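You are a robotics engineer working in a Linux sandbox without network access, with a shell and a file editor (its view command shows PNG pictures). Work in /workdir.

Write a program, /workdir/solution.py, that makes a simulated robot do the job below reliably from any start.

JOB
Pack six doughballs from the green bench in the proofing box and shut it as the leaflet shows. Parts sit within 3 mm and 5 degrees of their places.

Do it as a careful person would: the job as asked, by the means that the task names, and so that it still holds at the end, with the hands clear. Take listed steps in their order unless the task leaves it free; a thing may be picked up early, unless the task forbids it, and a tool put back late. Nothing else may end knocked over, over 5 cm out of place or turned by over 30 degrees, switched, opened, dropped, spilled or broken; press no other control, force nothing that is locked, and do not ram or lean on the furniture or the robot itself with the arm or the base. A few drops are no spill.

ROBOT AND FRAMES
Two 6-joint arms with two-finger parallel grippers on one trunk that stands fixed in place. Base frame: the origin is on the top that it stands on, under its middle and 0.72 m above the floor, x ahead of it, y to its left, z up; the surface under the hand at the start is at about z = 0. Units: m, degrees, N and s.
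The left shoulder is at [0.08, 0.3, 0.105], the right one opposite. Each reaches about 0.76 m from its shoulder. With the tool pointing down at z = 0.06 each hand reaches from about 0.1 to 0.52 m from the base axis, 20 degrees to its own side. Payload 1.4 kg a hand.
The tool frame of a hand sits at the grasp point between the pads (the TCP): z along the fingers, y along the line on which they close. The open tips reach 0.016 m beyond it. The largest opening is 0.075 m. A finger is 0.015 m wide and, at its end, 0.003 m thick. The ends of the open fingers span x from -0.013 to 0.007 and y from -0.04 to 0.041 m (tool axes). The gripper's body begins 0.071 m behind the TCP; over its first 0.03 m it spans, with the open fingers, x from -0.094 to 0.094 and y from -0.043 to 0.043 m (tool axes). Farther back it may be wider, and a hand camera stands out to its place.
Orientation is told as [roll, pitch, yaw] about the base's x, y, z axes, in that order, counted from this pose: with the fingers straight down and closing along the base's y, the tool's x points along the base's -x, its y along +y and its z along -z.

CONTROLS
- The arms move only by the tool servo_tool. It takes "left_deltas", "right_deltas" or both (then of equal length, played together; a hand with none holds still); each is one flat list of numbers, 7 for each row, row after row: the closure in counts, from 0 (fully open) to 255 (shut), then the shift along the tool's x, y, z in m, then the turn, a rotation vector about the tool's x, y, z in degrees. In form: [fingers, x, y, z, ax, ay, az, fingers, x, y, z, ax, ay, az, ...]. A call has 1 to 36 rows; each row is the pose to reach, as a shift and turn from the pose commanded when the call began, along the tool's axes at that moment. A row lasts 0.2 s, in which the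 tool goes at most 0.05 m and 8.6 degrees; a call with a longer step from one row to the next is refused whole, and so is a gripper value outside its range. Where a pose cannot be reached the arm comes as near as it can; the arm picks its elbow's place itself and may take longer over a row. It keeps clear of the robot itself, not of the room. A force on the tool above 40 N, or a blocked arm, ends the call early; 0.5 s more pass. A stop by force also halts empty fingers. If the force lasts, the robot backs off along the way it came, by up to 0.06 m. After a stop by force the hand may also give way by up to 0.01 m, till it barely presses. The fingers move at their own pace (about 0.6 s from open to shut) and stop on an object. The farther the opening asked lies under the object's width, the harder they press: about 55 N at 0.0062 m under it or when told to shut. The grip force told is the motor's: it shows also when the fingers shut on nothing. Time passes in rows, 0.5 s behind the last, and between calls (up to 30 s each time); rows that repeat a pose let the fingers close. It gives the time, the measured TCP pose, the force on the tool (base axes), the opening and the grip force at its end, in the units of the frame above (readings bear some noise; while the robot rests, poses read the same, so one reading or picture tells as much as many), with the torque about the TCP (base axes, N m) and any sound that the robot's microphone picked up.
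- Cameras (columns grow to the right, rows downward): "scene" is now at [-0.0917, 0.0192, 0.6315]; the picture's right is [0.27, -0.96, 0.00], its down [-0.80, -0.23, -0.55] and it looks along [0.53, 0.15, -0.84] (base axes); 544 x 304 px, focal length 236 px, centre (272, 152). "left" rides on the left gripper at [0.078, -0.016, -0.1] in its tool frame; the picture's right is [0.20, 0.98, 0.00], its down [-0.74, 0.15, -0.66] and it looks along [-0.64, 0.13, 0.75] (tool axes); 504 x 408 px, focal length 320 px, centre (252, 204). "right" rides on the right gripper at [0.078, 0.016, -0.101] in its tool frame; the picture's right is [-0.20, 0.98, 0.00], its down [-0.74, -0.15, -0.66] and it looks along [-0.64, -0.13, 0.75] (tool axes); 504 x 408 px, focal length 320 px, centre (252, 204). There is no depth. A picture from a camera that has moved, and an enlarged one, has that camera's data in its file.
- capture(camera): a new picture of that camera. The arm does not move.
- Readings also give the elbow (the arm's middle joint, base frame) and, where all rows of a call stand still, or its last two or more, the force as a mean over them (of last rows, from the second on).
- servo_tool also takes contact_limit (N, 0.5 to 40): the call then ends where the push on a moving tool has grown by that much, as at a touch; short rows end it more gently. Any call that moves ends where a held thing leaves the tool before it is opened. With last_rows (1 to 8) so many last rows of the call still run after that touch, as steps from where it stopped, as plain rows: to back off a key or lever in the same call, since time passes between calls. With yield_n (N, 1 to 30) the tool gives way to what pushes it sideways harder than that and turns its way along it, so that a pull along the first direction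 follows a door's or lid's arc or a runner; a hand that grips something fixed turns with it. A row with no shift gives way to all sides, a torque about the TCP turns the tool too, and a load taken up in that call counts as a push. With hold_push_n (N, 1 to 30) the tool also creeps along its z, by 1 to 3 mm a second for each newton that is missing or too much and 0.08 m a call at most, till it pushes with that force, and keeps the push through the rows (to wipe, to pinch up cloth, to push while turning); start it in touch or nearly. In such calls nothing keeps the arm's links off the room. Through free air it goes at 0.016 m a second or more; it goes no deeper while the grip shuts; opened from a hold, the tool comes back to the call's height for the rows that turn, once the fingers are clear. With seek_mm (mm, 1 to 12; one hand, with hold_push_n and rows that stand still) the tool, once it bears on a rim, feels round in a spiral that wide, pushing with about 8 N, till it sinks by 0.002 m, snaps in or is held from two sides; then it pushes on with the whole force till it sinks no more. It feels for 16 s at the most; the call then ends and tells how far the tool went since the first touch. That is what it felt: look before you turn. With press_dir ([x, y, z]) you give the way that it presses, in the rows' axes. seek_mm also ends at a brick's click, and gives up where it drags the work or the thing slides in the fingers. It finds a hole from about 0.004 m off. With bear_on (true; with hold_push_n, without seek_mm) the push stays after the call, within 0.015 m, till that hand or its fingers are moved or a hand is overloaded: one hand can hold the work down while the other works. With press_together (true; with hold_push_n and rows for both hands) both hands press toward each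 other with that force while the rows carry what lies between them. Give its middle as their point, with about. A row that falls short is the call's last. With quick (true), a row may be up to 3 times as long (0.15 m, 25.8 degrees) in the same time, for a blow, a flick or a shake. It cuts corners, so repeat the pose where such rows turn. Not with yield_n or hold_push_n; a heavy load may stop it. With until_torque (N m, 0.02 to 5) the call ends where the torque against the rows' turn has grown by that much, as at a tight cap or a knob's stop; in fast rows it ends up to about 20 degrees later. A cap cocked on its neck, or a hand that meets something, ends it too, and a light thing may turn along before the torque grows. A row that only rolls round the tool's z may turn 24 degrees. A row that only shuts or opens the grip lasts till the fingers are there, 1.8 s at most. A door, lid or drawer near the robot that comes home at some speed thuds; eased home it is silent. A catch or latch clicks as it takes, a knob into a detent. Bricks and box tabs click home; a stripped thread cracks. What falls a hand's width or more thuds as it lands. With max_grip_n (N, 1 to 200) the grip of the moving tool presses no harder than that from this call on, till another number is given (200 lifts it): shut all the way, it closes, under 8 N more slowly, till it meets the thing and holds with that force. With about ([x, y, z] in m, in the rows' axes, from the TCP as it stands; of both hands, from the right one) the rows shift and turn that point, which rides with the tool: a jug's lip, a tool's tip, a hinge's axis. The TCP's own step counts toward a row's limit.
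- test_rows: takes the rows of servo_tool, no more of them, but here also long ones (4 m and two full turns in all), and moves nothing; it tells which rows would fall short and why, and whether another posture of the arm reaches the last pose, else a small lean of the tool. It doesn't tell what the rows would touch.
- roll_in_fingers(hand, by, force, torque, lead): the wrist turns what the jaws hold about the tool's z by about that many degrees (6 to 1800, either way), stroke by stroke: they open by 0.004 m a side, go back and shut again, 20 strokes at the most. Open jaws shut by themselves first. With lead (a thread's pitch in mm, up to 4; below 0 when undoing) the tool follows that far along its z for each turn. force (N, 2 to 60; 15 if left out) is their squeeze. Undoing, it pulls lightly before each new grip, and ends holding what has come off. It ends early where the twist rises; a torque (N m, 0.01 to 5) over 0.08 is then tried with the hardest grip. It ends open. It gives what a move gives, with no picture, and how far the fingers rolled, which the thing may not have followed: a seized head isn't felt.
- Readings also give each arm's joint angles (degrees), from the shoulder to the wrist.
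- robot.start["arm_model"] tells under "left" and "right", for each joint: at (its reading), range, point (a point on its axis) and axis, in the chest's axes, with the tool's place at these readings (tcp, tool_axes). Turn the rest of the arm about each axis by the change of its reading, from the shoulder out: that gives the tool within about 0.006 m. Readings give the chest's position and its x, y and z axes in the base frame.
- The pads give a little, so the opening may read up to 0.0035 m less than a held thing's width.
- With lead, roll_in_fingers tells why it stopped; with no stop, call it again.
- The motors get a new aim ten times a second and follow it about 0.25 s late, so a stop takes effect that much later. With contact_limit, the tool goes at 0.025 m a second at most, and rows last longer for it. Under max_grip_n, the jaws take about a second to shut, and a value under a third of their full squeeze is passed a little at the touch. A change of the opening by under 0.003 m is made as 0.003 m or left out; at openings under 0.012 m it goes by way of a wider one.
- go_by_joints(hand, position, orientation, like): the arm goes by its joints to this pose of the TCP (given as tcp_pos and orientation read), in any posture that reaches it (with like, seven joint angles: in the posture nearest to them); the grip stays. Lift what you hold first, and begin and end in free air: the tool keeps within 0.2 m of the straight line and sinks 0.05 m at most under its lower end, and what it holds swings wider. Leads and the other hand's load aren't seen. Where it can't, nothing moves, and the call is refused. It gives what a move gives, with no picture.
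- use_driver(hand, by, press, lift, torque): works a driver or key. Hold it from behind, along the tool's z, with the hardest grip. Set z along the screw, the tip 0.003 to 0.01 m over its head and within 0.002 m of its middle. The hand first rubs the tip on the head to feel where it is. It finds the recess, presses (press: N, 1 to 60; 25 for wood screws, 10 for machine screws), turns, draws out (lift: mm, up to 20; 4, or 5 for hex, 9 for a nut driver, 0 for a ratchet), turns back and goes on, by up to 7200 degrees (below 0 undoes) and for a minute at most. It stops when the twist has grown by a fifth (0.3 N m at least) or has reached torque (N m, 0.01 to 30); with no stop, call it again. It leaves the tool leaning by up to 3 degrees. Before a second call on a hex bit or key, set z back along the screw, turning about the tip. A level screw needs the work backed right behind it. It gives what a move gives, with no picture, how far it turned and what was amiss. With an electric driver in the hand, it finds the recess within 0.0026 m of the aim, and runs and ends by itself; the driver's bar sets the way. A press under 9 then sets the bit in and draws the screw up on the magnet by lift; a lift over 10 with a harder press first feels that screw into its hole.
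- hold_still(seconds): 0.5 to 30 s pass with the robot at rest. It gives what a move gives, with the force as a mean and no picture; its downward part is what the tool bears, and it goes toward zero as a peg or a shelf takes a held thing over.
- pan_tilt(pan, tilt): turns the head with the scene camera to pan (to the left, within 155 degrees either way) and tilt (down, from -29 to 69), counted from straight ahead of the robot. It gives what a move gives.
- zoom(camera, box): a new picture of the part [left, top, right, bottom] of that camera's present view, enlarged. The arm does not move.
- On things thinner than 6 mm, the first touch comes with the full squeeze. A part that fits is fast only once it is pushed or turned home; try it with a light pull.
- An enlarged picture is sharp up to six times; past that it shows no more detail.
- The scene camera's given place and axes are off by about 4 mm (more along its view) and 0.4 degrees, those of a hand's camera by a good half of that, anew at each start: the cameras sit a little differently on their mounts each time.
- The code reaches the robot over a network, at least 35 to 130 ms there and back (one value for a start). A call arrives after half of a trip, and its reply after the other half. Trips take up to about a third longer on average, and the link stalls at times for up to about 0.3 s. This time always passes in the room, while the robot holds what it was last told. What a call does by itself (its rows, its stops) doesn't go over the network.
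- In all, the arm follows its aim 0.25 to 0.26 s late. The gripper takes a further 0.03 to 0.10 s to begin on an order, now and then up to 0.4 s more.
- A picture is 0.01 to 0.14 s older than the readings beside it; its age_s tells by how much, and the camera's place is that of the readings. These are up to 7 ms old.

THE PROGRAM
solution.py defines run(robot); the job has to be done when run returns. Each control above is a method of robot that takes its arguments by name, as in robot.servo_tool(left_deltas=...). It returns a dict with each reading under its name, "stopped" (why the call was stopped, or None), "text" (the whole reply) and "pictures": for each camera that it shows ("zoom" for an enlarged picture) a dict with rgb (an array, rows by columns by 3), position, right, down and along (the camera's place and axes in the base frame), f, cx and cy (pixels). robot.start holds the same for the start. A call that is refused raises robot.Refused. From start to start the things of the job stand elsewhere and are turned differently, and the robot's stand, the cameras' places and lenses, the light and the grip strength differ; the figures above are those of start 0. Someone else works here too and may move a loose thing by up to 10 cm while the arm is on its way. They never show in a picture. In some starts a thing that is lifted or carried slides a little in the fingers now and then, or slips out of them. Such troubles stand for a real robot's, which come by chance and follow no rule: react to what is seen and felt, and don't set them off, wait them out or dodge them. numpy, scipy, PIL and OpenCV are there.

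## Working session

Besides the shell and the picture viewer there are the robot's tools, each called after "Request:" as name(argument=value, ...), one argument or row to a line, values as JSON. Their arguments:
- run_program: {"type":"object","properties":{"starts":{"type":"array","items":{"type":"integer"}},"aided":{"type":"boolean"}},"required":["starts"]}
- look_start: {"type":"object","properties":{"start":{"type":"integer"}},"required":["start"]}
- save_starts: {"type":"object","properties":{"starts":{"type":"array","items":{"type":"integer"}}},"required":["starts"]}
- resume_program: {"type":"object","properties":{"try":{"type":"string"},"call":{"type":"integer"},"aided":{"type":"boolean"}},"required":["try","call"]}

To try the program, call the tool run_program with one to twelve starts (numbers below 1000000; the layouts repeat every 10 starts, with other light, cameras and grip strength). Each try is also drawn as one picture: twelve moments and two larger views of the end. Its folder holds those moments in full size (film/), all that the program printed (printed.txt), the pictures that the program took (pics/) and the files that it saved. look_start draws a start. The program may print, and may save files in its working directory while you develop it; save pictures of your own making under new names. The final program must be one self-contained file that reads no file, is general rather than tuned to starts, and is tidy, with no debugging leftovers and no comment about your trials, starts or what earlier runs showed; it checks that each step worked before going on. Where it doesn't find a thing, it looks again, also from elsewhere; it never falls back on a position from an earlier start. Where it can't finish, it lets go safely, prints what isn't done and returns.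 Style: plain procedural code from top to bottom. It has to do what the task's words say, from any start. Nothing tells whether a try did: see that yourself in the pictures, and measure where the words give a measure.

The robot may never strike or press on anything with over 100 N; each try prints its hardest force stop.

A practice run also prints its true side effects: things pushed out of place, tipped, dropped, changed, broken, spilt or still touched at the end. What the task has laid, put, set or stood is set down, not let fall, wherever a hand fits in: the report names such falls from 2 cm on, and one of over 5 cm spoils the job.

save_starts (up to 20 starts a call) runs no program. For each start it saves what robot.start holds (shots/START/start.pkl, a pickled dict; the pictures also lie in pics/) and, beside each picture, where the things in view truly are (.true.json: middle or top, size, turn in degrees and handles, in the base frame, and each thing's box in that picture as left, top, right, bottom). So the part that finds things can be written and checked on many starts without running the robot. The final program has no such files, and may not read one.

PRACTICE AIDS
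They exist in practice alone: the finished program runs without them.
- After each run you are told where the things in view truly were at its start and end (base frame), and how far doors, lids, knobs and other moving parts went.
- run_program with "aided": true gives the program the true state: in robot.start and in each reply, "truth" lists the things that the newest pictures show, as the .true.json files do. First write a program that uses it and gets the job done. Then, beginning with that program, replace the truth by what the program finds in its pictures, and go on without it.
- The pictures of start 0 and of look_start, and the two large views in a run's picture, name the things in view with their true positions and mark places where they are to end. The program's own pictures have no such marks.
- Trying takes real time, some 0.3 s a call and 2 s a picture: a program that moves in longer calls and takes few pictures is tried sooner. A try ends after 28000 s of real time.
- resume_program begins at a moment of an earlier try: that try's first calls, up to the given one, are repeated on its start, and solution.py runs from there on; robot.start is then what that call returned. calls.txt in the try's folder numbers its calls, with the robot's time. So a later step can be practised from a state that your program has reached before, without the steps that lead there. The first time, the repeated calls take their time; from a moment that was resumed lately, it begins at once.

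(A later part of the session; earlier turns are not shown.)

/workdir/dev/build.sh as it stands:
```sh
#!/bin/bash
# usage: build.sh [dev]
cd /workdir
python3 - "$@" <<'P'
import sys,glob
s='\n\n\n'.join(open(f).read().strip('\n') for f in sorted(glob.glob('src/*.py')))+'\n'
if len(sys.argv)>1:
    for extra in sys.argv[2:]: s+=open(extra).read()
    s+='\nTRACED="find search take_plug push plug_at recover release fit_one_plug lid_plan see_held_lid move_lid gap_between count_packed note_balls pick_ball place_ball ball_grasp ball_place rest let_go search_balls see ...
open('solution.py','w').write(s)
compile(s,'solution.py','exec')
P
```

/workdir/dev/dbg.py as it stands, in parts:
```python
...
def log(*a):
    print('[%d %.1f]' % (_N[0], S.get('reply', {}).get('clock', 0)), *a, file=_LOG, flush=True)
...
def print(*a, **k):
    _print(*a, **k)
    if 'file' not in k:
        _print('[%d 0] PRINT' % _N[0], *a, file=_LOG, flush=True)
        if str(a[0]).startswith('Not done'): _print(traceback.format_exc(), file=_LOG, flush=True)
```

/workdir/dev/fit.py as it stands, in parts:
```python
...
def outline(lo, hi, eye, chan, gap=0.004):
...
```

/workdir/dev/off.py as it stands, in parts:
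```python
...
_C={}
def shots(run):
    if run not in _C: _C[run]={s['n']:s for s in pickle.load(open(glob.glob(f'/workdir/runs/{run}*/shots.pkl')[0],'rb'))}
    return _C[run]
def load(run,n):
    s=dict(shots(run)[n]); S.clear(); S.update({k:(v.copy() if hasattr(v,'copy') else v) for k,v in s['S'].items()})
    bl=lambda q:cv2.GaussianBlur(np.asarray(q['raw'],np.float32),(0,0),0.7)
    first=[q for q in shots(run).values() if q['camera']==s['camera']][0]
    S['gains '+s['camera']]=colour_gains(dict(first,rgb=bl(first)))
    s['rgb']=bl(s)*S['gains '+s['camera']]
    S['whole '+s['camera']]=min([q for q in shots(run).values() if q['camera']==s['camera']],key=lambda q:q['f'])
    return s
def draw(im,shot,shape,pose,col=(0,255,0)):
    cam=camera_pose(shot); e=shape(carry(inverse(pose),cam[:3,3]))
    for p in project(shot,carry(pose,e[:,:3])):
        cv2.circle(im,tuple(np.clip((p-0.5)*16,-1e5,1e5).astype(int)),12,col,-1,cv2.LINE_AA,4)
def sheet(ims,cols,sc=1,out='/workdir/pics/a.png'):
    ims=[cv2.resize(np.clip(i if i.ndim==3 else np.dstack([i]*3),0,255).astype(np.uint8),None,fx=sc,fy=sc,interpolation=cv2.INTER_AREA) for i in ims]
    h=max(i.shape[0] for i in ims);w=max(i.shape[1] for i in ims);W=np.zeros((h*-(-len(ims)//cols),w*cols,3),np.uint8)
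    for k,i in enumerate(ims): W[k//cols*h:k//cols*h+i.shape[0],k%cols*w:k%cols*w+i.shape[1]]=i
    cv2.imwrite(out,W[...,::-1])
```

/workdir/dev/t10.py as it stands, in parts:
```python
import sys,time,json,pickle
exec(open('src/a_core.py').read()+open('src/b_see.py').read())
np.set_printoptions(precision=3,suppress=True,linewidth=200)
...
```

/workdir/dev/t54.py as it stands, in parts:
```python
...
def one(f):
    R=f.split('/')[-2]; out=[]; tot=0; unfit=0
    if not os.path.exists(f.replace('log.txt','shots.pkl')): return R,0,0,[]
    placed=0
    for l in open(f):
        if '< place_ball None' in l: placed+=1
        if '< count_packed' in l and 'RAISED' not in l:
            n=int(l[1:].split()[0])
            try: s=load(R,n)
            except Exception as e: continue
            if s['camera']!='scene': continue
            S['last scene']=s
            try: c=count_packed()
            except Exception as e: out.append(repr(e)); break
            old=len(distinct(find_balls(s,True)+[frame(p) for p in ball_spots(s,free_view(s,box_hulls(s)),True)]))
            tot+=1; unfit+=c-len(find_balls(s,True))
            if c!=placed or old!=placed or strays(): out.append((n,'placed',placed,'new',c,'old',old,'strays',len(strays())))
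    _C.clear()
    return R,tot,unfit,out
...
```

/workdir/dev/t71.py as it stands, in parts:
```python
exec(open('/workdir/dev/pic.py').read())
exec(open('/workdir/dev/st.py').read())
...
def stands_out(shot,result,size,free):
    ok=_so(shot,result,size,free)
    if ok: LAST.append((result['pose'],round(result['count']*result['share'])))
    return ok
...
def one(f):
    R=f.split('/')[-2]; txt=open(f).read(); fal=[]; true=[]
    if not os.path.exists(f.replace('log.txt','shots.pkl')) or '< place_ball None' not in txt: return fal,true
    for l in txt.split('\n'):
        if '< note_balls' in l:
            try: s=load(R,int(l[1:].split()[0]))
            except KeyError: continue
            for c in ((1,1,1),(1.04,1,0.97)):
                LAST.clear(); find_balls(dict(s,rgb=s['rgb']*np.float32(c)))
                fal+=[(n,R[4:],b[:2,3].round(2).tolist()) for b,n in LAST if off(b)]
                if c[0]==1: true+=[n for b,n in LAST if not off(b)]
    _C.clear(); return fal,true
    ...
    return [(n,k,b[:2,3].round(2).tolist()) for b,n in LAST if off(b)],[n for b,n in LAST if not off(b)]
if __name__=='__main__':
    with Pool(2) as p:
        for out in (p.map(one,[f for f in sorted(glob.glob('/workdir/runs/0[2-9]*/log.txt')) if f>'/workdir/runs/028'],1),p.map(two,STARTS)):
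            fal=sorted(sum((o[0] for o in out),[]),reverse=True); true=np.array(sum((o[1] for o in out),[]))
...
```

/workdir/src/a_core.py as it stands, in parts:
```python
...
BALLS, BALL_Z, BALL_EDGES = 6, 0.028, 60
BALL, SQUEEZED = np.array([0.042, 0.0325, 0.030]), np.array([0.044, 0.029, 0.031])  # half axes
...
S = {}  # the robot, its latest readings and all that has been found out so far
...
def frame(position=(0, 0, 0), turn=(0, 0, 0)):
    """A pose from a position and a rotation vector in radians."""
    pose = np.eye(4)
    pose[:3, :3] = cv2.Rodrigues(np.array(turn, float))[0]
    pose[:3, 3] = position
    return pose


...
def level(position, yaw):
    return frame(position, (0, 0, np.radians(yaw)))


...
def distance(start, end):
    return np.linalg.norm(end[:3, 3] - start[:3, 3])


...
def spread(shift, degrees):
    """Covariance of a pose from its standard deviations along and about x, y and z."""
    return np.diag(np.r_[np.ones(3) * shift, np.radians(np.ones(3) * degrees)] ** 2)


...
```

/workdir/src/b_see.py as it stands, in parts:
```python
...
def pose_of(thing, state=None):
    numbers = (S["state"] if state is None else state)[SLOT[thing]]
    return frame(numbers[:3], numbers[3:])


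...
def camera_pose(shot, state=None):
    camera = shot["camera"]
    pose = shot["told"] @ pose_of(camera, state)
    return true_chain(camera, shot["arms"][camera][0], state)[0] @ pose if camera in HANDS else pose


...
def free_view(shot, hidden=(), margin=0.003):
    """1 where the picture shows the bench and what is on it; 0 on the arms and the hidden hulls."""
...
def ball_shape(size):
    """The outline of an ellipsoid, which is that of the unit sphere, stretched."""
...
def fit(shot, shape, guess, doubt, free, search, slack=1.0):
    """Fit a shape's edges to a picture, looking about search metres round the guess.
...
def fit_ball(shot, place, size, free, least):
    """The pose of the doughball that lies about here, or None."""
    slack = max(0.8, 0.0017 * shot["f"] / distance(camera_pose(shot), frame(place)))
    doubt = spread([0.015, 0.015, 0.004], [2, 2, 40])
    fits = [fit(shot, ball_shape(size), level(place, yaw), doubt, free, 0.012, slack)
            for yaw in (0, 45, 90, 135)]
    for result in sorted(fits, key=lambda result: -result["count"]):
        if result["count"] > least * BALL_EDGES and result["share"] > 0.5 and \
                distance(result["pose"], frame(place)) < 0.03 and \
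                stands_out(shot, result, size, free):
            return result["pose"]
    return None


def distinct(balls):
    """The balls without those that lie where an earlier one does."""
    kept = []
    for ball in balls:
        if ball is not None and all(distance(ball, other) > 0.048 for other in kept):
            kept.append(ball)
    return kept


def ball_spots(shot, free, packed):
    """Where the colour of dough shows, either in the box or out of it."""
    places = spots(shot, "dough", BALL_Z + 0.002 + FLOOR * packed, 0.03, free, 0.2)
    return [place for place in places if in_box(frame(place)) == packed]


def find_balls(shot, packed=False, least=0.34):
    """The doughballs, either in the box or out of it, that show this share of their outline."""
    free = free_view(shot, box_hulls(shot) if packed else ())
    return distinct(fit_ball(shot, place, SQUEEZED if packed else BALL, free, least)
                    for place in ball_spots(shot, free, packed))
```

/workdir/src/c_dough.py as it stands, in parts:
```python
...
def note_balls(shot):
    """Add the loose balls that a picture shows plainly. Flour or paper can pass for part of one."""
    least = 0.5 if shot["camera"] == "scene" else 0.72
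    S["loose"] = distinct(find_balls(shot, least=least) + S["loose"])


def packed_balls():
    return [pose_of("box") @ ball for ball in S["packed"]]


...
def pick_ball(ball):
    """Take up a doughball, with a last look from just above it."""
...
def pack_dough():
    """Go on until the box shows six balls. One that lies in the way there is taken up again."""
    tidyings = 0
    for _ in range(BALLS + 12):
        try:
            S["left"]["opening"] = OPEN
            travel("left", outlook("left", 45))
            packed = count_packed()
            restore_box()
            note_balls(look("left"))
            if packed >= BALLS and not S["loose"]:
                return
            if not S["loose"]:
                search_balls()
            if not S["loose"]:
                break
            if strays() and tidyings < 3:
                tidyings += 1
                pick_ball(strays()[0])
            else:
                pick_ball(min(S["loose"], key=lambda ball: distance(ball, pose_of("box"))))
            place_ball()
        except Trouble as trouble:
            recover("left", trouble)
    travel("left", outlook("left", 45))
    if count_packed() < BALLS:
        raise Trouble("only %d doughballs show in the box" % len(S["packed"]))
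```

```bash
cd /workdir && cat > dev/t72.py <<'E'
exec(open('/workdir/dev/off.py').read())
import re
ims=[]
for run in sys.argv[1:]:
  ns=[int(l[1:].split()[0]) for l in open(f'/workdir/runs/{run}/log.txt') if 'search_balls' in l][-2:]
  k=0
  for n,s in shots(run).items():
    if not ns[0]-1<=n<=ns[1] or s['camera']!='left': continue
    s=load(run,n); free=free_view(s)
    im=s['rgb'].copy(); im[free<0.5]*=0.6
    for place in ball_spots(s,free,False):
        slack = max(0.8, 0.0017 * s["f"] / distance(camera_pose(s), frame(place)))
        doubt = spread([0.015, 0.015, 0.004], [2, 2, 40])
        fits = [fit(s, ball_shape(BALL), level(place, yaw), doubt, free, 0.012, slack) for yaw in (0, 45, 90, 135)]
        r=max(fits,key=lambda r:r['count'])
        if r['count']>15 and place[1]>0.35 and 0.1<place[0]<0.4: print(run,n,round(s['f']),np.round(place,3),r['count'],round(r['share'],2),stands_out(s,r,BALL,free)); draw(im,s,ball_shape(BALL),r['pose'])
    k+=1
    if k<=4: ims.append(im)
sheet(ims,4,0.7)
E
python3 dev/t72.py 053_start4533 053_start4422 053_start1041; grep -n "def outlook" -A8 src/*.py
```

```text
053_start4533 169 320 [0.298 0.606 0.03 ] 56 0.93 True
053_start4533 169 320 [0.322 0.66  0.03 ] 45 0.75 True
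053_start4533 171 320 [0.292 0.624 0.03 ] 38 0.93 True
053_start4533 172 876 [0.292 0.624 0.03 ] 40 0.93 True
053_start4533 174 320 [0.304 0.6   0.03 ] 19 0.86 True
053_start4533 175 886 [0.298 0.6   0.03 ] 21 0.58 False
053_start4533 183 320 [0.304 0.594 0.03 ] 22 0.48 False
053_start4422 169 320 [0.322 0.648 0.03 ] 48 0.8 True
053_start4422 169 320 [0.31  0.594 0.03 ] 33 0.55 False
053_start4422 171 320 [0.31  0.642 0.03 ] 36 0.92 True
053_start4422 172 886 [0.316 0.648 0.03 ] 39 0.95 True
053_start4422 182 320 [0.298 0.606 0.03 ] 34 0.77 True
053_start4422 182 320 [0.322 0.66  0.03 ] 27 0.73 True
053_start4422 183 972 [0.304 0.618 0.03 ] 36 0.82 True
053_start4422 183 972 [0.316 0.672 0.03 ] 24 0.77 False
053_start1041 123 320 [0.328 0.654 0.03 ] 45 0.75 True
053_start1041 123 320 [0.298 0.606 0.03 ] 48 0.8 True
053_start1041 123 320 [0.214 0.408 0.03 ] 31 1.0 True
053_start1041 125 320 [0.316 0.648 0.03 ] 31 0.86 True
053_start1041 125 320 [0.268 0.618 0.03 ] 26 0.43 False
053_start1041 126 894 [0.31  0.642 0.03 ] 34 0.92 True
053_start1041 128 320 [0.316 0.6   0.03 ] 17 0.81 True
053_start1041 134 320 [0.214 0.408 0.03 ] 37 1.0 True
053_start1041 134 320 [0.328 0.456 0.03 ] 33 0.55 False
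053_start1041 135 551 [0.214 0.408 0.03 ] 38 1.0 True
053_start1041 137 320 [0.214 0.408 0.03 ] 39 1.0 True
053_start1041 137 320 [0.31  0.612 0.03 ] 29 0.67 True
053_start1041 137 320 [0.322 0.666 0.03 ] 22 0.58 True
053_start1041 138 570 [0.214 0.408 0.03 ] 39 1.0 True
053_start1041 139 966 [0.31  0.612 0.03 ] 29 0.64 True
053_start1041 141 320 [0.22  0.402 0.03 ] 27 1.0 True
053_start1041 141 320 [0.328 0.45  0.03 ] 29 0.48 False
053_start1041 142 604 [0.22  0.408 0.03 ] 27 1.0 True
src/b_zhold.py:3:def outlook(hand, bearing, radius=0.21):
src/b_zhold.py-4-    """A pose near the shoulder from which the hand's camera looks over the bench."""
src/b_zhold.py-5-    spot = S[hand]["points"][0] + radius * level((0, 0, 0), bearing)[:3, 0]
src/b_zhold.py-6-    return hand_pose((*spot[:2], CRUISE), bearing)
src/b_zhold.py-7-
src/b_zhold.py-8-
src/b_zhold.py-9-def take_hold(hand, thing, hold, width):
src/b_zhold.py-10-    """Grip the lid or the box where it is this wide, with a last look from just above."""
src/b_zhold.py-11-    S[hand]["opening"] = min(OPEN, width + 0.037)
```

View /workdir/pics/a.png

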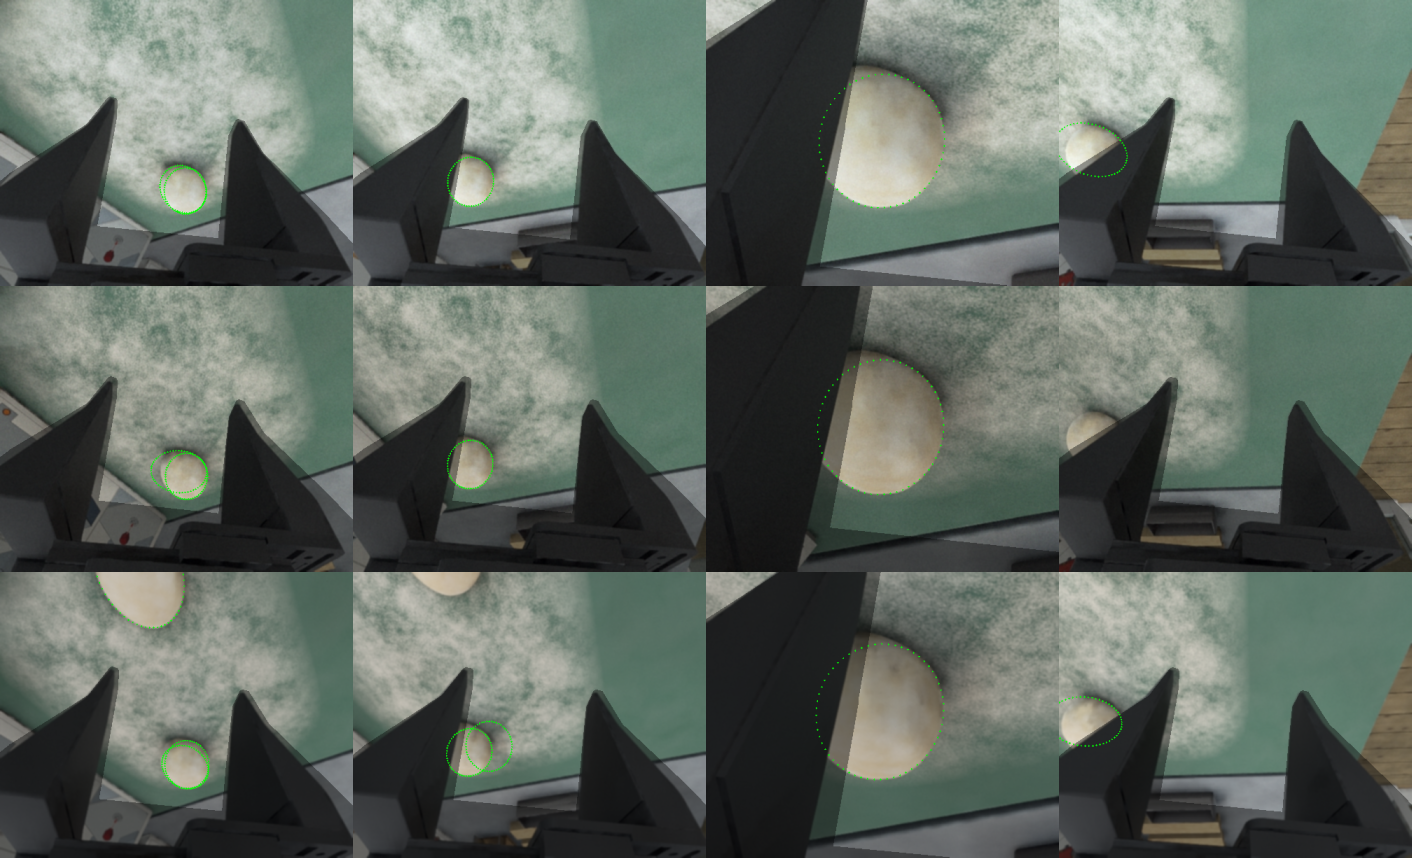

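```bash
cd /workdir && cat > dev/t73.py <<'E'
exec(open('/workdir/dev/pic.py').read())
import re,os
from multiprocessing import Pool
cv2.setNumThreads(1)
GRID=np.array([(x,y) for x in (.209,.307) for y in (.398,.511,.624)])
def one(f):
    R=f.split('/')[-2]; txt=open(f).read(); out=[]
    if not os.path.exists(f.replace('log.txt','shots.pkl')) or '< place_ball None' not in txt: return out
    end=max(int(l[1:].split()[0]) for l in txt.split('\n') if '< count_packed' in l)
    for n,s in shots(R).items():
        if n>end or n<8 or s['camera']!='left' or s['S']['left']['width']<0.07: continue
        s0=load(R,n)
        for c in ((1,1,1),(1.04,1,0.97)):
            s=dict(s0,rgb=s0['rgb']*np.float32(c)); s.pop('colours',None)
            free=free_view(s)
            for place in ball_spots(s,free,False):
                if c[0]!=1 and np.linalg.norm(GRID-place[:2],axis=1).min()<0.05: continue
                slack = max(0.8, 0.0017 * s["f"] / distance(camera_pose(s), frame(place)))
                doubt = spread([0.015, 0.015, 0.004], [2, 2, 40])
                for yaw in (0,45,90,135):
                    r=fit(s, ball_shape(BALL), level(place, yaw), doubt, free, 0.012, slack)
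                    if r['count']>15 and r['share']>0.5 and distance(r['pose'],frame(place))<0.03 and stands_out(s,r,BALL,free):
                        out.append((R,n,c[0],*r['pose'][:2,3],r['count'],r['share'],np.linalg.norm(GRID-r['pose'][:2,3],axis=1).min()))
    _C.clear(); return out
if __name__=='__main__':
    with Pool(2) as p: out=sum(p.map(one,[f for f in sorted(glob.glob('/workdir/runs/0[2-9]*/log.txt')) if f>'/workdir/runs/028'],1),[])
    pickle.dump(out,open('/workdir/dev/t73.pkl','wb')); print(len(out))
E
time python3 dev/t73.py
```

```text
4394
real	1m31.044s
user	2m38.826s
sys	0m3.314s
```

```bash
cd /workdir && cat > dev/t74.py <<'E'
import pickle,numpy as np,collections
D=pickle.load(open('/workdir/dev/t73.pkl','rb'))
F={}
for R,n,c,x,y,cnt,sh,d in D:
    if d>0.05:
        k=(R[4:],n,round(x,1),round(y,1)); v=(round(cnt*sh*sh),cnt,round(sh,2),round(x,2),round(y,2),c)
        F[k]=max(F.get(k,v),v)
print(len(F))
for k,v in sorted(F.items(),key=lambda kv:kv[1],reverse=True)[:14]: print(k[:2],v)
T=collections.defaultdict(list)
for R,n,c,x,y,cnt,sh,d in D:
    if d<0.03 and c==1: T[R,n,round((x-.209)/.098),round((y-.398)/.113)].append((cnt,sh))
for name,rule in (('count>43',lambda c,s:c>43),('cs2>24',lambda c,s:c*s*s>24),('cs2>26',lambda c,s:c*s*s>26),('c>20',lambda c,s:c>20)):
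    print(name,len(T),np.mean([any(rule(*v) for v in vs) for vs in T.values()]).round(3),{b:np.mean([any(rule(*v) for v in vs) for k,vs in T.items() if k[2:]==b]).round(2) for b in sorted({k[2:] for k in T})})
E
python3 dev/t74.py
```

```text
39
('start4533', 99) (31, 39, 0.89, np.float64(0.35), np.float64(0.44), 1.04)
('start4422', 109) (20, 33, 0.79, np.float64(0.63), np.float64(0.66), 1)
('start4422', 119) (16, 19, 0.9, np.float64(0.45), np.float64(0.57), 1.04)
('start4422', 182) (14, 27, 0.71, np.float64(0.34), np.float64(0.45), 1.04)
('start4422', 12) (13, 18, 0.86, np.float64(0.45), np.float64(0.57), 1)
('start1062', 80) (13, 18, 0.86, np.float64(0.44), np.float64(0.57), 1.04)
('start4422', 185) (12, 22, 0.73, np.float64(0.44), np.float64(0.56), 1)
('start30', 67) (12, 21, 0.75, np.float64(0.34), np.float64(0.55), 1.04)
('start4422', 134) (12, 20, 0.77, np.float64(0.35), np.float64(0.45), 1.04)
('start1062', 120) (12, 18, 0.82, np.float64(0.44), np.float64(0.57), 1.04)
('start4422', 136) (12, 17, 0.85, np.float64(0.45), np.float64(0.58), 1.04)
('start4422', 83) (11, 21, 0.72, np.float64(0.45), np.float64(0.56), 1.04)
('start4422', 30) (11, 16, 0.84, np.float64(0.45), np.float64(0.57), 1)
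('start4422', 68) (11, 16, 0.84, np.float64(0.45), np.float64(0.57), 1)
count>43 1219 0.702 {(0, 0): np.float64(0.34), (0, 1): np.float64(0.96), (0, 2): np.float64(0.51), (1, 0): np.float64(0.88), (1, 1): np.float64(0.78), (1, 2): np.float64(0.76)}
cs2>24 1219 0.879 {(0, 0): np.float64(0.96), (0, 1): np.float64(0.98), (0, 2): np.float64(0.65), (1, 0): np.float64(0.86), (1, 1): np.float64(0.93), (1, 2): np.float64(0.87)}
cs2>26 1219 0.857 {(0, 0): np.float64(0.96), (0, 1): np.float64(0.98), (0, 2): np.float64(0.6), (1, 0): np.float64(0.82), (1, 1): np.float64(0.91), (1, 2): np.float64(0.85)}
c>20 1219 0.985 {(0, 0): np.float64(0.98), (0, 1): np.float64(1.0), (0, 2): np.float64(0.97), (1, 0): np.float64(1.0), (1, 1): np.float64(1.0), (1, 2): np.float64(0.98)}
```

```bash
cd /workdir && python3 - <<'E'
p='src/b_see.py'; s=open(p).read()
old=s[s.index('    for result in sorted(fits, key=lambda result: -result["count"]):\n        if result["count"] > least'):s.index('def distinct(balls):')]
s=s.replace(old,'''    for result in sorted(fits, key=lambda result: -result["count"]):
        found, share = result["count"] / BALL_EDGES, result["share"]
        if found > 0.34 and share > 0.5 and found * share ** 2 > least and \\
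                distance(result["pose"], frame(place)) < 0.03 and \\
                stands_out(shot, result, size, free):
            return result["pose"]
    return None


''')
s=s.replace('''def find_balls(shot, packed=False, least=0.34):
    """The doughballs, either in the box or out of it, that show this share of their outline."""
''','''def find_balls(shot, packed=False, least=0.0):
    """The doughballs, either in the box or out of it. Least: how plain they must be, up to 1."""
''')
open(p,'w').write(s)
p='src/c_dough.py'; s=open(p).read()
old=s[s.index('    """Add the loose balls'):s.index('def packed_balls():')]
s=s.replace(old,'''    """Add the balls that show plainly and lie in reach. Flour or paper can pass for part of one."""
    shoulder = frame(S["left"]["points"][0])
    S["loose"] = distinct([ball for ball in find_balls(shot, least=0.4)
                           if distance(ball, shoulder) < 0.52] + S["loose"])


''')
s=s.replace('''    tidyings = 0
''','''    tidyings, tried = 0, []
''')
s=s.replace('''                pick_ball(min(S["loose"], key=lambda ball: distance(ball, pose_of("box"))))
''','''                tried.append(min(S["loose"], key=lambda ball: distance(ball, pose_of("box"))
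                                 + sum(distance(ball, other) < 0.04 for other in tried)))
                pick_ball(tried[-1])
''')
s=s.replace('''    """Go on until the box shows six balls. One that lies in the way there is taken up again."""
''','''    """Go on until the box shows six balls. One that lies in the way there is taken up again.

    Those nearest to the box go first, and those that were tried before go last.
    """
''')
open(p,'w').write(s)
E
grep -n "def distance" -A4 src/a_core.py; awk 'length>100' src/*.py
cat > dev/x7.py <<'E'

_count, _note, _M = count_packed, note_balls, dict(k=0)
_search = search_balls
def count_packed():
    n = _count(); S['loose'] = []; _M['k'] = n
    return n
def search_balls():
    _search()
    print('search', _M['k'], [b[:2, 3].round(3).tolist() for b in S['loose']])
def fit_lid(): pass
def fit_pegs(): pass
def fit_bung(): pass
E
dev/build.sh dev dev/x7.py
```

```text
105:def distance(start, end):
106-    return np.linalg.norm(end[:3, 3] - start[:3, 3])
107-
108-
109-def hand_pose(position, yaw=0.0, lean=0.0, roll=0.0):
```

Request:
run_program(
  starts=[4533,4422,1041,4644],
)

```text
start 4533: the program ran to its end; ended at 188 s after 121 calls; force stops 0; side effects: none; picture: runs/054_start4533/film.png
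truly, at the start (base frame, m): doughball middle [0.209, 0.512, 0.028]; proofing box top [0.404, 0.157, 0.004], turned -91.0 degrees; doughball middle [0.209, 0.624, 0.028]; doughball middle [0.307, 0.624, 0.028]; doughball middle [0.307, 0.51, 0.027]; doughball middle [0.307, 0.398, 0.028]; proofing box middle [0.404, 0.157, 0.045], turned -91.0 degrees; proofing box lid middle [0.375, -0.169, 0.019], turned -91.0 degrees; vent bung middle [0.146, 0.035, 0.029], turned 170.0 degrees; locking peg middle [0.169, 0.163, 0.027], turned 170.0 degrees; locking peg middle [0.158, 0.099, 0.027], turned 170.0 degrees; proofing leaflet middle [0.56, 0.536, 0.133], turned -89.0 degrees; red towel middle [0.299, -0.548, 0.022], its own corners [[0.256, -0.653, 0.026], [0.387, -0.613, 0.003], [0.309, -0.586, 0.06], [0.2, -0.44, 0.003]], 19% lying open; peg block middle [0.158, 0.099, 0.013], turned 170.0 degrees
truly, at the end (base frame, m): doughball middle [0.459, 0.084, 0.032]; doughball middle [0.46, 0.163, 0.032]; doughball middle [0.459, 0.237, 0.032]; doughball middle [0.352, 0.079, 0.033]; doughball middle [0.353, 0.161, 0.032]; doughball middle [0.353, 0.238, 0.032]; proofing box middle [0.404, 0.157, 0.045], turned -91.0 degrees; proofing box lid middle [0.375, -0.169, 0.019], turned -91.0 degrees; vent bung middle [0.146, 0.035, 0.029], turned 170.0 degrees; locking peg middle [0.169, 0.163, 0.027], turned 170.0 degrees; locking peg middle [0.158, 0.099, 0.027], turned 170.0 degrees; red towel middle [0.299, -0.548, 0.022], its own corners [[0.256, -0.653, 0.026], [0.387, -0.613, 0.003], [0.309, -0.586, 0.06], [0.2, -0.44, 0.003]], 19% lying open; proofing leaflet middle [0.56, 0.536, 0.133], turned -89.0 degrees; peg block middle [0.158, 0.099, 0.013], turned 170.0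 degrees; fire grate middle [0.243, 0.852, 0.018], turned 0.0 degrees
search 5 [[0.207, 0.623]]
Done: six doughballs are in the box; lid, pegs and bung are home.

start 4422: the program ran to its end; ended at 203 s after 125 calls; force stops 0; side effects: none; picture: runs/054_start4422/film.png
truly, at the start (base frame, m): doughball middle [0.209, 0.512, 0.028]; proofing box top [0.387, 0.156, 0.004], turned -90.0 degrees; doughball middle [0.307, 0.624, 0.028]; doughball middle [0.307, 0.398, 0.028]; doughball middle [0.209, 0.399, 0.028]; doughball middle [0.209, 0.624, 0.028]; proofing box middle [0.387, 0.156, 0.045], turned -90.0 degrees; proofing box lid middle [0.377, -0.205, 0.019], turned -77.0 degrees; vent bung middle [0.167, 0.099, 0.029], turned -174.0 degrees; locking peg middle [0.153, 0.228, 0.027], turned -174.0 degrees; locking peg middle [0.16, 0.163, 0.027], turned -174.0 degrees; proofing leaflet middle [0.522, 0.538, 0.133], turned -91.0 degrees; red towel middle [0.299, -0.548, 0.022], its own corners [[0.256, -0.653, 0.026], [0.387, -0.613, 0.003], [0.309, -0.586, 0.06], [0.2, -0.44, 0.003]], 19% lying open; peg block middle [0.16, 0.163, 0.013], turned -174.0 degrees
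truly, at the end (base frame, m): doughball middle [0.443, 0.076, 0.032]; doughball middle [0.442, 0.158, 0.032]; doughball middle [0.439, 0.239, 0.032]; doughball middle [0.336, 0.077, 0.033]; doughball middle [0.334, 0.158, 0.032]; doughball middle [0.333, 0.237, 0.032]; proofing box middle [0.387, 0.156, 0.045], turned -90.0 degrees; proofing box lid middle [0.377, -0.205, 0.019], turned -77.0 degrees; vent bung middle [0.167, 0.099, 0.029], turned -174.0 degrees; locking peg middle [0.153, 0.228, 0.027], turned -174.0 degrees; locking peg middle [0.16, 0.163, 0.027], turned -174.0 degrees; red towel middle [0.299, -0.548, 0.022], its own corners [[0.256, -0.653, 0.026], [0.387, -0.613, 0.003], [0.309, -0.586, 0.06], [0.2, -0.44, 0.003]], 19% lying open; peg block middle [0.16, 0.163, 0.013], turned -174.0 degrees; proofing leaflet middle [0.522, 0.538, 0.133], turned -91.0 degrees; fire grate middle [0.243, 0.852, 0.018], turned 0.0 degrees
search 5 [[0.209, 0.621]]
Done: six doughballs are in the box; lid, pegs and bung are home.

start 1041: the program ran to its end; ended at 201 s after 148 calls; force stops 0; side effects: none; picture: runs/054_start1041/film.png
truly, at the start (base frame, m): proofing box top [0.4, 0.17, 0.004], turned -90.0 degrees; doughball middle [0.307, 0.51, 0.027]; doughball middle [0.209, 0.512, 0.028]; doughball middle [0.307, 0.624, 0.028]; doughball middle [0.307, 0.398, 0.028]; doughball middle [0.209, 0.624, 0.028]; proofing box middle [0.4, 0.17, 0.045], turned -90.0 degrees; proofing box lid middle [0.405, -0.155, 0.019], turned -88.0 degrees; vent bung middle [0.161, 0.056, 0.029], turned 178.0 degrees; locking peg middle [0.165, 0.186, 0.027], turned 178.0 degrees; locking peg middle [0.163, 0.121, 0.027], turned 178.0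 degrees; proofing leaflet middle [0.564, 0.54, 0.133], turned -90.0 degrees; red towel middle [0.299, -0.548, 0.022], its own corners [[0.256, -0.653, 0.026], [0.387, -0.613, 0.003], [0.309, -0.586, 0.06], [0.2, -0.44, 0.003]], 19% lying open; peg block middle [0.163, 0.121, 0.013], turned 178.0 degrees; filler stopper middle [0.475, -0.535, -0.158], turned 180.0 degrees; basil pot middle [0.575, -0.54, -0.122], turned -90.0 degrees
truly, at the end (base frame, m): doughball middle [0.455, 0.097, 0.032]; doughball middle [0.455, 0.177, 0.032]; doughball middle [0.454, 0.25, 0.032]; doughball middle [0.349, 0.097, 0.033]; doughball middle [0.347, 0.178, 0.032]; doughball middle [0.347, 0.25, 0.032]; proofing box middle [0.4, 0.17, 0.045], turned -90.0 degrees; proofing box lid middle [0.405, -0.155, 0.019], turned -88.0 degrees; vent bung middle [0.161, 0.056, 0.029], turned 178.0 degrees; locking peg middle [0.165, 0.186, 0.027], turned 178.0 degrees; locking peg middle [0.163, 0.121, 0.027], turned 178.0 degrees; red towel middle [0.299, -0.548, 0.022], its own corners [[0.256, -0.653, 0.026], [0.387, -0.613, 0.003], [0.309, -0.586, 0.06], [0.2, -0.44, 0.003]], 19% lying open; peg block middle [0.163, 0.121, 0.013], turned 178.0 degrees; proofing leaflet middle [0.564, 0.54, 0.133], turned -90.0 degrees; filler stopper middle [0.475, -0.535, -0.158], turned 180.0 degrees; basil pot middle [0.575, -0.54, -0.122], turned -90.0 degrees
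search 5 [[0.207, 0.617]]
Done: six doughballs are in the box; lid, pegs and bung are home.

start 4644: the program ran to its end; ended at 183 s after 123 calls; force stops 0; side effects: none; picture: runs/054_start4644/film.png
truly, at the start (base frame, m): doughball middle [0.307, 0.398, 0.028]; proofing box top [0.397, 0.151, 0.004], turned -90.0 degrees; doughball middle [0.307, 0.624, 0.028]; doughball middle [0.209, 0.399, 0.028]; doughball middle [0.209, 0.512, 0.028]; doughball middle [0.209, 0.624, 0.028]; proofing box middle [0.397, 0.151, 0.045], turned -90.0 degrees; proofing box lid middle [0.336, -0.215, 0.019], turned -79.0 degrees; vent bung middle [0.175, 0.061, 0.029], turned -160.0 degrees; locking peg middle [0.132, 0.184, 0.027], turned -160.0 degrees; locking peg middle [0.154, 0.123, 0.027], turned -160.0 degrees; proofing leaflet middle [0.532, 0.54, 0.133], turned -91.0 degrees; red towel middle [0.299, -0.548, 0.022], its own corners [[0.256, -0.653, 0.026], [0.387, -0.613, 0.003], [0.309, -0.586, 0.06], [0.2, -0.44, 0.003]], 19% lying open; peg block middle [0.154, 0.123, 0.013], turned -160.0 degrees
truly, at the end (base frame, m): doughball middle [0.453, 0.071, 0.032]; doughball middle [0.452, 0.153, 0.032]; doughball middle [0.449, 0.231, 0.032]; doughball middle [0.348, 0.07, 0.032]; doughball middle [0.347, 0.154, 0.032]; doughball middle [0.344, 0.232, 0.032]; proofing box middle [0.397, 0.151, 0.045], turned -90.0 degrees; proofing box lid middle [0.336, -0.215, 0.019], turned -79.0 degrees; vent bung middle [0.175, 0.061, 0.029], turned -160.0 degrees; locking peg middle [0.132, 0.184, 0.027], turned -160.0 degrees; locking peg middle [0.154, 0.123, 0.027], turned -160.0 degrees; red towel middle [0.299, -0.548, 0.022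], its own corners [[0.256, -0.653, 0.026], [0.387, -0.613, 0.003], [0.309, -0.586, 0.06], [0.2, -0.44, 0.003]], 19% lying open; proofing leaflet middle [0.532, 0.54, 0.133], turned -91.0 degrees; peg block middle [0.154, 0.123, 0.013], turned -160.0 degrees; fire grate middle [0.243, 0.852, 0.018], turned 0.0 degrees
search 5 [[0.205, 0.616]]
Done: six doughballs are in the box; lid, pegs and bung are home.
```

```bash
cd /workdir && dev/build.sh && cp solution.py dev/good_v4.py && rm -rf dev/src_v4 && cp -r src dev/src_v4 && awk 'length>100' solution.py; wc solution.py; python3 -m pyflakes solution.py 2>&1 | head; cat src/a_core.py
```

```text
 1706  9471 75333 solution.py
python3.13: No module named pyflakes
"""Pack six doughballs into the proofing box, then fit its lid, two pegs and the vent bung.

Poses are 4 x 4 matrices in the base frame. One Kalman filter holds the errors of the cameras and
of the arms' readings, and the poses of box and lid. It is fed by fitting the edges of known
shapes to the pictures.
"""
import cv2
import numpy as np
from scipy.spatial.transform import Rotation

# Sizes of the parts (m). The x of box and lid runs through their tabs, the y along the long side.
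HALF_X, HALF_Y, RIM, WALL, FLOOR = 0.115, 0.15, 0.09, 0.003, 0.004
TAB_X, TAB_Y, HOLE_X = 0.149, 0.03, 0.133
LID_THICK, LIP, HANDLE = 0.004, 0.009, np.array([0.04, 0.009, 0.025])
VENT, VENT_RADIUS = np.array([0.0, -0.085, 0.004]), 0.009
BALLS, BALL_Z, BALL_EDGES = 6, 0.028, 60
BALL, SQUEEZED = np.array([0.042, 0.0325, 0.030]), np.array([0.044, 0.029, 0.031])  # half axes
PLACES = np.array([(x, y) for x in (0.048, -0.052) for y in (-0.08, 0, 0.08)])  # on the box's floor
BLOCK_TOP = 0.026
# Head radius, head height, shank radius, shank length. The origin lies under the head.
PLUGS = {"peg": (0.0115, 0.018, 0.005, 0.017), "bung": (0.014, 0.014, 0.0087, 0.009)}

# The gripper: its widest opening, one that means it is empty, and a finger's outline.
OPEN, SHUT = 0.075, 0.006
CRUISE = 0.145  # the height at which a hand passes over the box
DOUGH_OPENING, DOUGH_FORCE = 0.051, 4.5  # dough creeps, so the opening is limited too
FINGER = np.array([[0.0059, 0.0212, -0.0444], [0.006, 0.0072, -0.0112], [0.0059, 0.0025, 0.0159],
                   [0.005, 0.0, 0.016], [-0.0061, 0.0, 0.0151], [-0.0295, 0.0005, -0.0111]])
HANDS = ("left", "right")
PAN, TILT = 12, 55  # the head looks at the middle of the bench
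JOINTS = [0, 1, 3, 4, 5, 6]
WEIGHTS = np.array([1, 1, 1, 0.2, 0.2, 0.2])  # weighs a turn against a shift

# Colour mixes that are high inside a thing and low beside it.
BLUE, BLUISH, WHITE = (0, 0, 1), (-0.5, -1, 1.5), (0.4, 0.2, 0.4)
NOT_RED, NOT_GREEN, CREAM, REDDISH = (-1, 0, 0), (0, -1, 0), (3.2, -2.5, -0.5), (1, -0.5, -0.5)

# Where each unknown sits in the filter's state. Camera errors and poses take six numbers; an arm
# takes six joint offsets, a shift and the sag of three joints.
SLOT = {"scene": slice(0, 6), "left": slice(6, 12), "right": slice(12, 18), "box": slice(18, 24),
        "lid": slice(24, 30), "left arm": slice(30, 42), "right arm": slice(42, 54)}
ARM_DOUBT = np.diag(np.r_[np.radians([1, 1.5, 2, 2.5, 2, 2]), [0.004] * 3,
                          np.radians([1, 2, 2])] ** 2)

S = {}  # the robot, its latest readings and all that has been found out so far


class Trouble(Exception):
    """A step did not go as planned."""


# ---------------------------------------------------------------- geometry

def frame(position=(0, 0, 0), turn=(0, 0, 0)):
    """A pose from a position and a rotation vector in radians."""
    pose = np.eye(4)
    pose[:3, :3] = cv2.Rodrigues(np.array(turn, float))[0]
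    pose[:3, 3] = position
    return pose


def turn_of(pose):
    return Rotation.from_matrix(pose[:3, :3]).as_rotvec()


def level(position, yaw):
    return frame(position, (0, 0, np.radians(yaw)))


def yaw_of(pose):
    return np.degrees(np.arctan2(pose[1, 0], pose[0, 0]))


def tilt_of(pose):
    return np.degrees(np.arccos(np.clip(pose[2, 2], -1, 1)))


def inverse(pose):
    return np.linalg.inv(pose)


def carry(pose, points):
    return np.asarray(points, float) @ pose[:3, :3].T + pose[:3, 3]


def shifted(pose, shift):
    return frame(shift) @ pose


def raised(pose, height):
    return shifted(pose, (0, 0, height))


def nudged(pose, step):
    """The pose after a shift and a turn about its own origin, both in base axes."""
    moved = frame(turn=step[3:]) @ pose
    moved[:3, 3] = pose[:3, 3] + step[:3]
    return moved


def step_between(start, end):
    return np.r_[end[:3, 3] - start[:3, 3], turn_of(end @ inverse(start))]


def distance(start, end):
    return np.linalg.norm(end[:3, 3] - start[:3, 3])


def hand_pose(position, yaw=0.0, lean=0.0, roll=0.0):
    """Fingers down, leaning ahead by lean and to the left by roll, then turned by yaw."""
    pose = frame(position)
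    pose[:3, :3] = Rotation.from_euler("xyz", [roll, -lean, yaw], degrees=True).as_matrix()
    return pose @ np.diag([-1.0, 1.0, -1.0, 1.0])


def spread(shift, degrees):
    """Covariance of a pose from its standard deviations along and about x, y and z."""
    return np.diag(np.r_[np.ones(3) * shift, np.radians(np.ones(3) * degrees)] ** 2)


# ---------------------------------------------------------------- the arms

def load_arm(start, hand):
    model, chest = start["arm_model"][hand], np.array(start["chest position"])
    axes = np.array(model["axis"])[JOINTS]
    tool = frame(np.array(model["tcp"]) + chest)
    tool[:3, :3] = Rotation.from_matrix(np.array(model["tool_axes"]).T).as_matrix()
    limits = np.array(model["range"])[JOINTS] + [3, -3]
    limits[2, 0] = 35  # short of the stretched elbow
    S[hand] = dict(home=np.array(model["at"])[JOINTS], limits=limits, tool=tool, opening=OPEN,
                   points=np.array(model["point"])[JOINTS] + chest,
                   axes=axes / np.linalg.norm(axes, axis=1)[:, None])
    arm = S[hand]
    arm["home levers"] = levers(tool, arm["points"], arm["axes"])
    arm["home swing"] = np.cross(arm["axes"], tool[:3, 3] - arm["points"]).T


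def chain(hand, angles):
    """The tool's pose at these joint angles, and a point and the direction of each axis."""
    arm, pose, points, axes = S[hand], np.eye(4), [], []
    for point, axis, angle in zip(arm["points"], arm["axes"], np.radians(angles - arm["home"])):
        points.append(pose[:3, :3] @ point + pose[:3, 3])
        axes.append(pose[:3, :3] @ axis)
        joint = frame(turn=axis * angle)
        joint[:3, 3] = point - joint[:3, :3] @ point
        pose = pose @ joint
    return pose @ arm["tool"], np.array(points), np.array(axes)


def levers(tool, points, axes):
    """The lever of the hand's weight about shoulder, elbow and wrist."""
    arms = tool[:3, 3] - 0.17 * tool[:3, 2] - points[1:4]
    return axes[1:4, 1] * arms[:, 0] - axes[1:4, 0] * arms[:, 1]


def true_chain(hand, angles, state=None):
    """Like chain, but with the joint offsets and the sag that the readings don't show."""
    arm = S[hand]
    errors = (S["state"] if state is None else state)[SLOT[hand + " arm"]]
    offsets = errors[:6].copy()
    offsets[1:4] += errors[9:] * (levers(*chain(hand, angles)) - arm["home levers"])
    tool, points, axes = chain(hand, angles + np.degrees(offsets))
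    shift = errors[6:9] - arm["home swing"] @ errors[:6]
    return shifted(tool, shift), points + shift, axes


def solve(hand, pose, guess=None, model=true_chain, limited=True):
    """Joint angles that bring the tool to this pose, or None where it is out of reach."""
    arm = S[hand]
    if guess is None:
        ahead = pose[:3, 3] - 0.1 * pose[:3, 2] - arm["points"][0]
        bearing = np.degrees(np.arctan2(ahead[1], ahead[0]))
        guess = np.array([bearing * arm["axes"][0, 2], 15, 90, 60, 90, 0])
    angles = np.array(guess, float)
    for _ in range(20):
        tool, points, axes = model(hand, angles)
        miss = step_between(tool, pose) * WEIGHTS
        if np.linalg.norm(miss) < 2e-5:
            inside = (angles >= arm["limits"][:, 0]) & (angles <= arm["limits"][:, 1])
            return angles if inside.all() or not limited else None
        slope = np.vstack([np.cross(axes, tool[:3, 3] - points).T, axes.T]) * WEIGHTS[:, None]
        step = np.degrees(slope.T @ np.linalg.solve(slope @ slope.T + 1e-5 * np.eye(6), miss))
        angles += step * min(1.0, 30 / np.abs(step).max())
    return None


def within_reach(hand, pose, most=45):
    """The pose, with the fingers leaning away from the shoulder as little as the arm needs."""
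    ahead = pose[:3, 3] - S[hand]["points"][0]
    axis = np.array([ahead[1], -ahead[0], 0]) / np.hypot(ahead[0], ahead[1])
    for lean in range(0, most + 1, 5):
        leaning = nudged(pose, np.r_[0, 0, 0, axis * np.radians(lean)])
        if solve(hand, leaning) is not None:
            return leaning
    return None


def take_readings(reply):
    S["reply"] = reply
    for hand in HANDS:
        roll, pitch, yaw = reply[hand + "_orientation"]
        read = hand_pose(reply[hand + "_tcp_pos"], yaw, -pitch, roll)
        rounded = np.array(reply[hand + "_joint angles"])[JOINTS]
        exact = solve(hand, read, rounded, chain, limited=False)
        S[hand].update(angles=rounded if exact is None else exact,
                       width=reply[hand + "_grip_width"])
    return reply


def tool_of(hand):
    return true_chain(hand, S[hand]["angles"])[0]


# ---------------------------------------------------------------- moving

def as_rows(hand, steps):
    closure = round(255 * (1 - S[hand]["opening"] / OPEN))
    return {hand + "_deltas": [float(x) for step in steps
                               for x in (closure, *step[:3, 3], *np.degrees(turn_of(step)))]}


def servo(hand, steps, **options):
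    """Play these poses, told from the tool's present one, with the opening last asked for."""
    try:
        return take_readings(S["robot"].servo_tool(**as_rows(hand, steps), **options))
    except S["robot"].Refused as refusal:
        raise Trouble("a move was refused: %s" % refusal)


def can_come_down(hand, pose):
    """Ask the robot whether the hand can come down to this pose without meeting its body."""
    here = chain(hand, S[hand]["angles"])[0]
    read = chain(hand, solve(hand, pose))[0]
    steps = [inverse(here) @ raised(read, rise) for rise in (0.08, 0.03, -0.005)]
    text = S["robot"].test_rows(**as_rows(hand, steps))["text"]
    return "row 2" not in text and "row 3" not in text


def follow(hand, path, speed):
    """Run along a path of joint angles, easing in and out."""
    if path is None:
        raise Trouble("a place is out of the %s hand's reach" % hand)
    path = np.array(path)
    poses = [chain(hand, angles)[0] for angles in path]
    steps = [step_between(a, b) for a, b in zip(poses, poses[1:])]
    rows = np.cumsum([0] + [max(np.linalg.norm(step[:3]) / (0.2 * speed), 1e-6,
                                np.degrees(np.linalg.norm(step[3:])) / 6.5) for step in steps])
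    count = int(np.ceil(1.25 * rows[-1]))
    phase = np.arange(1, count + 1) / count
    marks = rows[-1] * (phase - 0.25 * np.sin(2 * np.pi * phase) / (2 * np.pi))
    poses = [chain(hand, np.array([np.interp(mark, rows, joint) for joint in path.T]))[0]
             for mark in marks]
    origin = chain(hand, path[0])[0]
    for _ in range(8):
        steps = [inverse(origin) @ pose for pose in poses[:36]]
        steps = steps[:next((i for i, step in enumerate(steps)
                             if np.linalg.norm(turn_of(step)) > 2.0), len(steps))]
        stopped = servo(hand, steps)["stopped"]
        if not stopped:
            origin, poses = poses[len(steps) - 1], poses[len(steps):]
            if not poses:
                return
        elif "left the tool" in stopped and S[hand]["width"] > SHUT:
            # Soft things set this off too. Whether it is true is seen after the move.
            origin = chain(hand, S[hand]["angles"])[0]
            poses = poses[np.argmin([np.linalg.norm(step_between(origin, pose) * WEIGHTS)
                                     for pose in poses[:len(steps)]]):]
        else:
            break
    raise Trouble("the %s hand was stopped: %s" % (hand, stopped))


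def straight_path(hand, angles, goal):
    """Joint angles along the straight line from these angles to the goal, or None."""
    start = true_chain(hand, angles)[0]
    step = step_between(start, goal)
    count = int(max(np.linalg.norm(step[:3]) / 0.015, np.linalg.norm(step[3:]) / 0.1)) + 1
    path = []
    for i in range(1, count + 1):
        angles = solve(hand, nudged(start, step * i / count), angles, limited=False)
        if angles is None:
            return None
        path.append(angles)
    slack = np.abs(np.clip(path, *S[hand]["limits"].T) - path).max(0)
    return path if (slack <= [2, 2, 10, 2, 2, 2]).all() else None


def path_through(hand, goals, swing=None):
    """Joint angles through the goals, or None. The legs are straight, but for the one to swing."""
    path = [S[hand]["angles"]]
    for i, goal in enumerate(goals):
        if goal is None:
            return None
        if i == swing:
            end = solve(hand, goal)
            leg = None if end is None else list(np.linspace(path[-1], end, 16)[1:])
        else:
            leg = straight_path(hand, path[-1], goal)
        if leg is None:
            return None
        path += leg
    return path


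def go(hand, *goals, speed=0.2):
    follow(hand, path_through(hand, goals), speed)


def settle(hand, goal, tolerance=0.0008, speed=0.06, tries=4):
    """Go to the goal and make up for what the soft joints leave over."""
    for _ in range(tries):
        go(hand, goal, speed=speed)
        if distance(tool_of(hand), goal) < tolerance:
            return
    if distance(tool_of(hand), goal) > tolerance + 0.005:
        raise Trouble("the %s hand does not get to where it should" % hand)


def bearing_of(hand, pose):
    x, y, _ = pose[:3, 3] - S[hand]["points"][0]
    return np.degrees(np.arctan2(y, x))


def drawn_in(hand, pose, radius=0.26):
    """The pose, brought to within this radius of the shoulder."""
    ahead = (pose[:3, 3] - S[hand]["points"][0]) * (1, 1, 0)
    return shifted(pose, ahead * min(0, radius / np.linalg.norm(ahead) - 1))


def route(hand, goal, height=CRUISE, direct=False):
    """The way up to this height, over to the goal and down to it. Wide swings are made drawn in."""
    here = tool_of(hand)
    start, end = (raised(pose, max(0, height - pose[2, 3])) for pose in (here, goal))
    before, after = [start] * int(here[2, 3] < height - 0.01), [end]
    if abs(bearing_of(hand, start) - bearing_of(hand, end)) > 30 and not direct:
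        before, after = before + [drawn_in(hand, start)], [drawn_in(hand, end), end]
    goals = [within_reach(hand, pose) for pose in before + after + [goal]]
    return path_through(hand, goals, len(before))


def can_reach(hand, pose, height=CRUISE):
    return solve(hand, pose) is not None and route(hand, pose, height) is not None


def travel(hand, goal, height=CRUISE, speed=0.2, direct=False):
    follow(hand, route(hand, goal, height, direct), speed)


def grip(hand, opening, force=200):
    """Open or shut the fingers where they are and tell how wide they then stand."""
    S[hand]["opening"] = float(np.clip(opening, 0, OPEN))
    servo(hand, [np.eye(4)] * 3, max_grip_n=force)
    return S[hand]["width"]


# ---------------------------------------------------------------- keeping clear

def gripper_parts(width):
    """Corner points of the gripper's convex parts, in the tool's frame."""
    parts = []
    for side in (-1, 1):
        tiers = [[(x, side * (width / 2 + y), z) for x in (near, far) for y in (0, thick)]
                 for near, far, thick, z in ((0.006, -0.006, 0.003, 0.016),
                                             (0.006, -0.03, 0.0072, -0.011),
                                             (0.008, -0.06, 0.023, -0.046),
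                                             (0.012, -0.085, 0.026, -0.066))]
        parts += [np.array(a + b) for a, b in zip(tiers, tiers[1:])]
    reach = max(0.045, width / 2 + 0.03)
    parts.append(np.array([(x, y, z) for x in (0.012, -0.094) for y in (-reach, reach)
                           for z in (-0.064, -0.09)]))
    return parts


def camera_block(hand):
    middle = np.array([0.081, -0.016 if hand == "left" else 0.016, -0.104])
    ways = np.array([(x, y, z) for x in (-1, 0, 1) for y in (-1, 0, 1) for z in (-1, 0, 1)
                     if (x, y, z) != (0, 0, 0)], float)
    return middle + 0.021 * ways / np.linalg.norm(ways, axis=1)[:, None]


def gripper_points(hand, width):
    """Points all over the gripper and its camera, in the tool's frame."""
    shares = np.linspace(0, 1, 7)[:, None, None, None]
    points = [(shares * part[:, None] + (1 - shares) * part[None]).reshape(-1, 3)
              for part in gripper_parts(width)]
    return np.unique(np.vstack(points + [camera_block(hand)]).round(4), axis=0)


def block(pose, low, high):
    """A cuboid to keep clear of."""
    low, high = np.array(low, float), np.array(high, float)
    return "block", pose @ frame((low + high) / 2), (high - low) / 2


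def box_solids():
    box, solids = pose_of("box"), []
    for s in (-1, 1):
        solids += [
            block(box @ frame((s * (HALF_X - WALL / 2), 0, 0)), (-0.002, -HALF_Y, 0),
                  (0.002, HALF_Y, RIM)),
            block(box @ frame((0, s * (HALF_Y - WALL / 2), 0)), (-HALF_X, -0.002, 0),
                  (HALF_X, 0.002, RIM)),
            block(box @ frame((s * HOLE_X, 0, RIM)), (-0.017, -TAB_Y, -0.016), (0.017, TAB_Y, 0))]
    return solids


def robot_solids():
    """The arms' feet and the mast of the head."""
    feet = [block(frame(S[hand]["points"][0] * [1, 1, 0]), (-0.055, -0.055, 0),
                  (0.055, 0.055, 0.15)) for hand in HANDS]
    return feet + [block(np.eye(4), (-0.045, -0.045, 0), (0.045, 0.045, 0.6))]


def ball_solids(balls, size):
    return [("ball", ball, size) for ball in balls]


def clearance(points, solids):
    """The least distance from these points to the solids."""
    least = 1.0
    for kind, pose, half in solids:
        local = np.abs(carry(inverse(pose), points))
        if kind == "ball":
            size = np.linalg.norm(local / half, axis=1) + 1e-9
            gaps = (size - 1) * size / (np.linalg.norm(local / half ** 2, axis=1) + 1e-9)
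        else:
            beyond = local - half
            gaps = np.linalg.norm(np.maximum(beyond, 0), axis=1) + np.minimum(beyond.max(1), 0)
        least = min(least, gaps.min())
    return least


def cheapest(options):
    """Of (cost, pose) pairs, the cheapest pose that the left hand can get to, or None."""
    poses = [pose for _, pose in sorted(options, key=lambda pair: pair[0])[:250]]
    return next((pose for pose in poses if can_reach("left", pose)), None)
```

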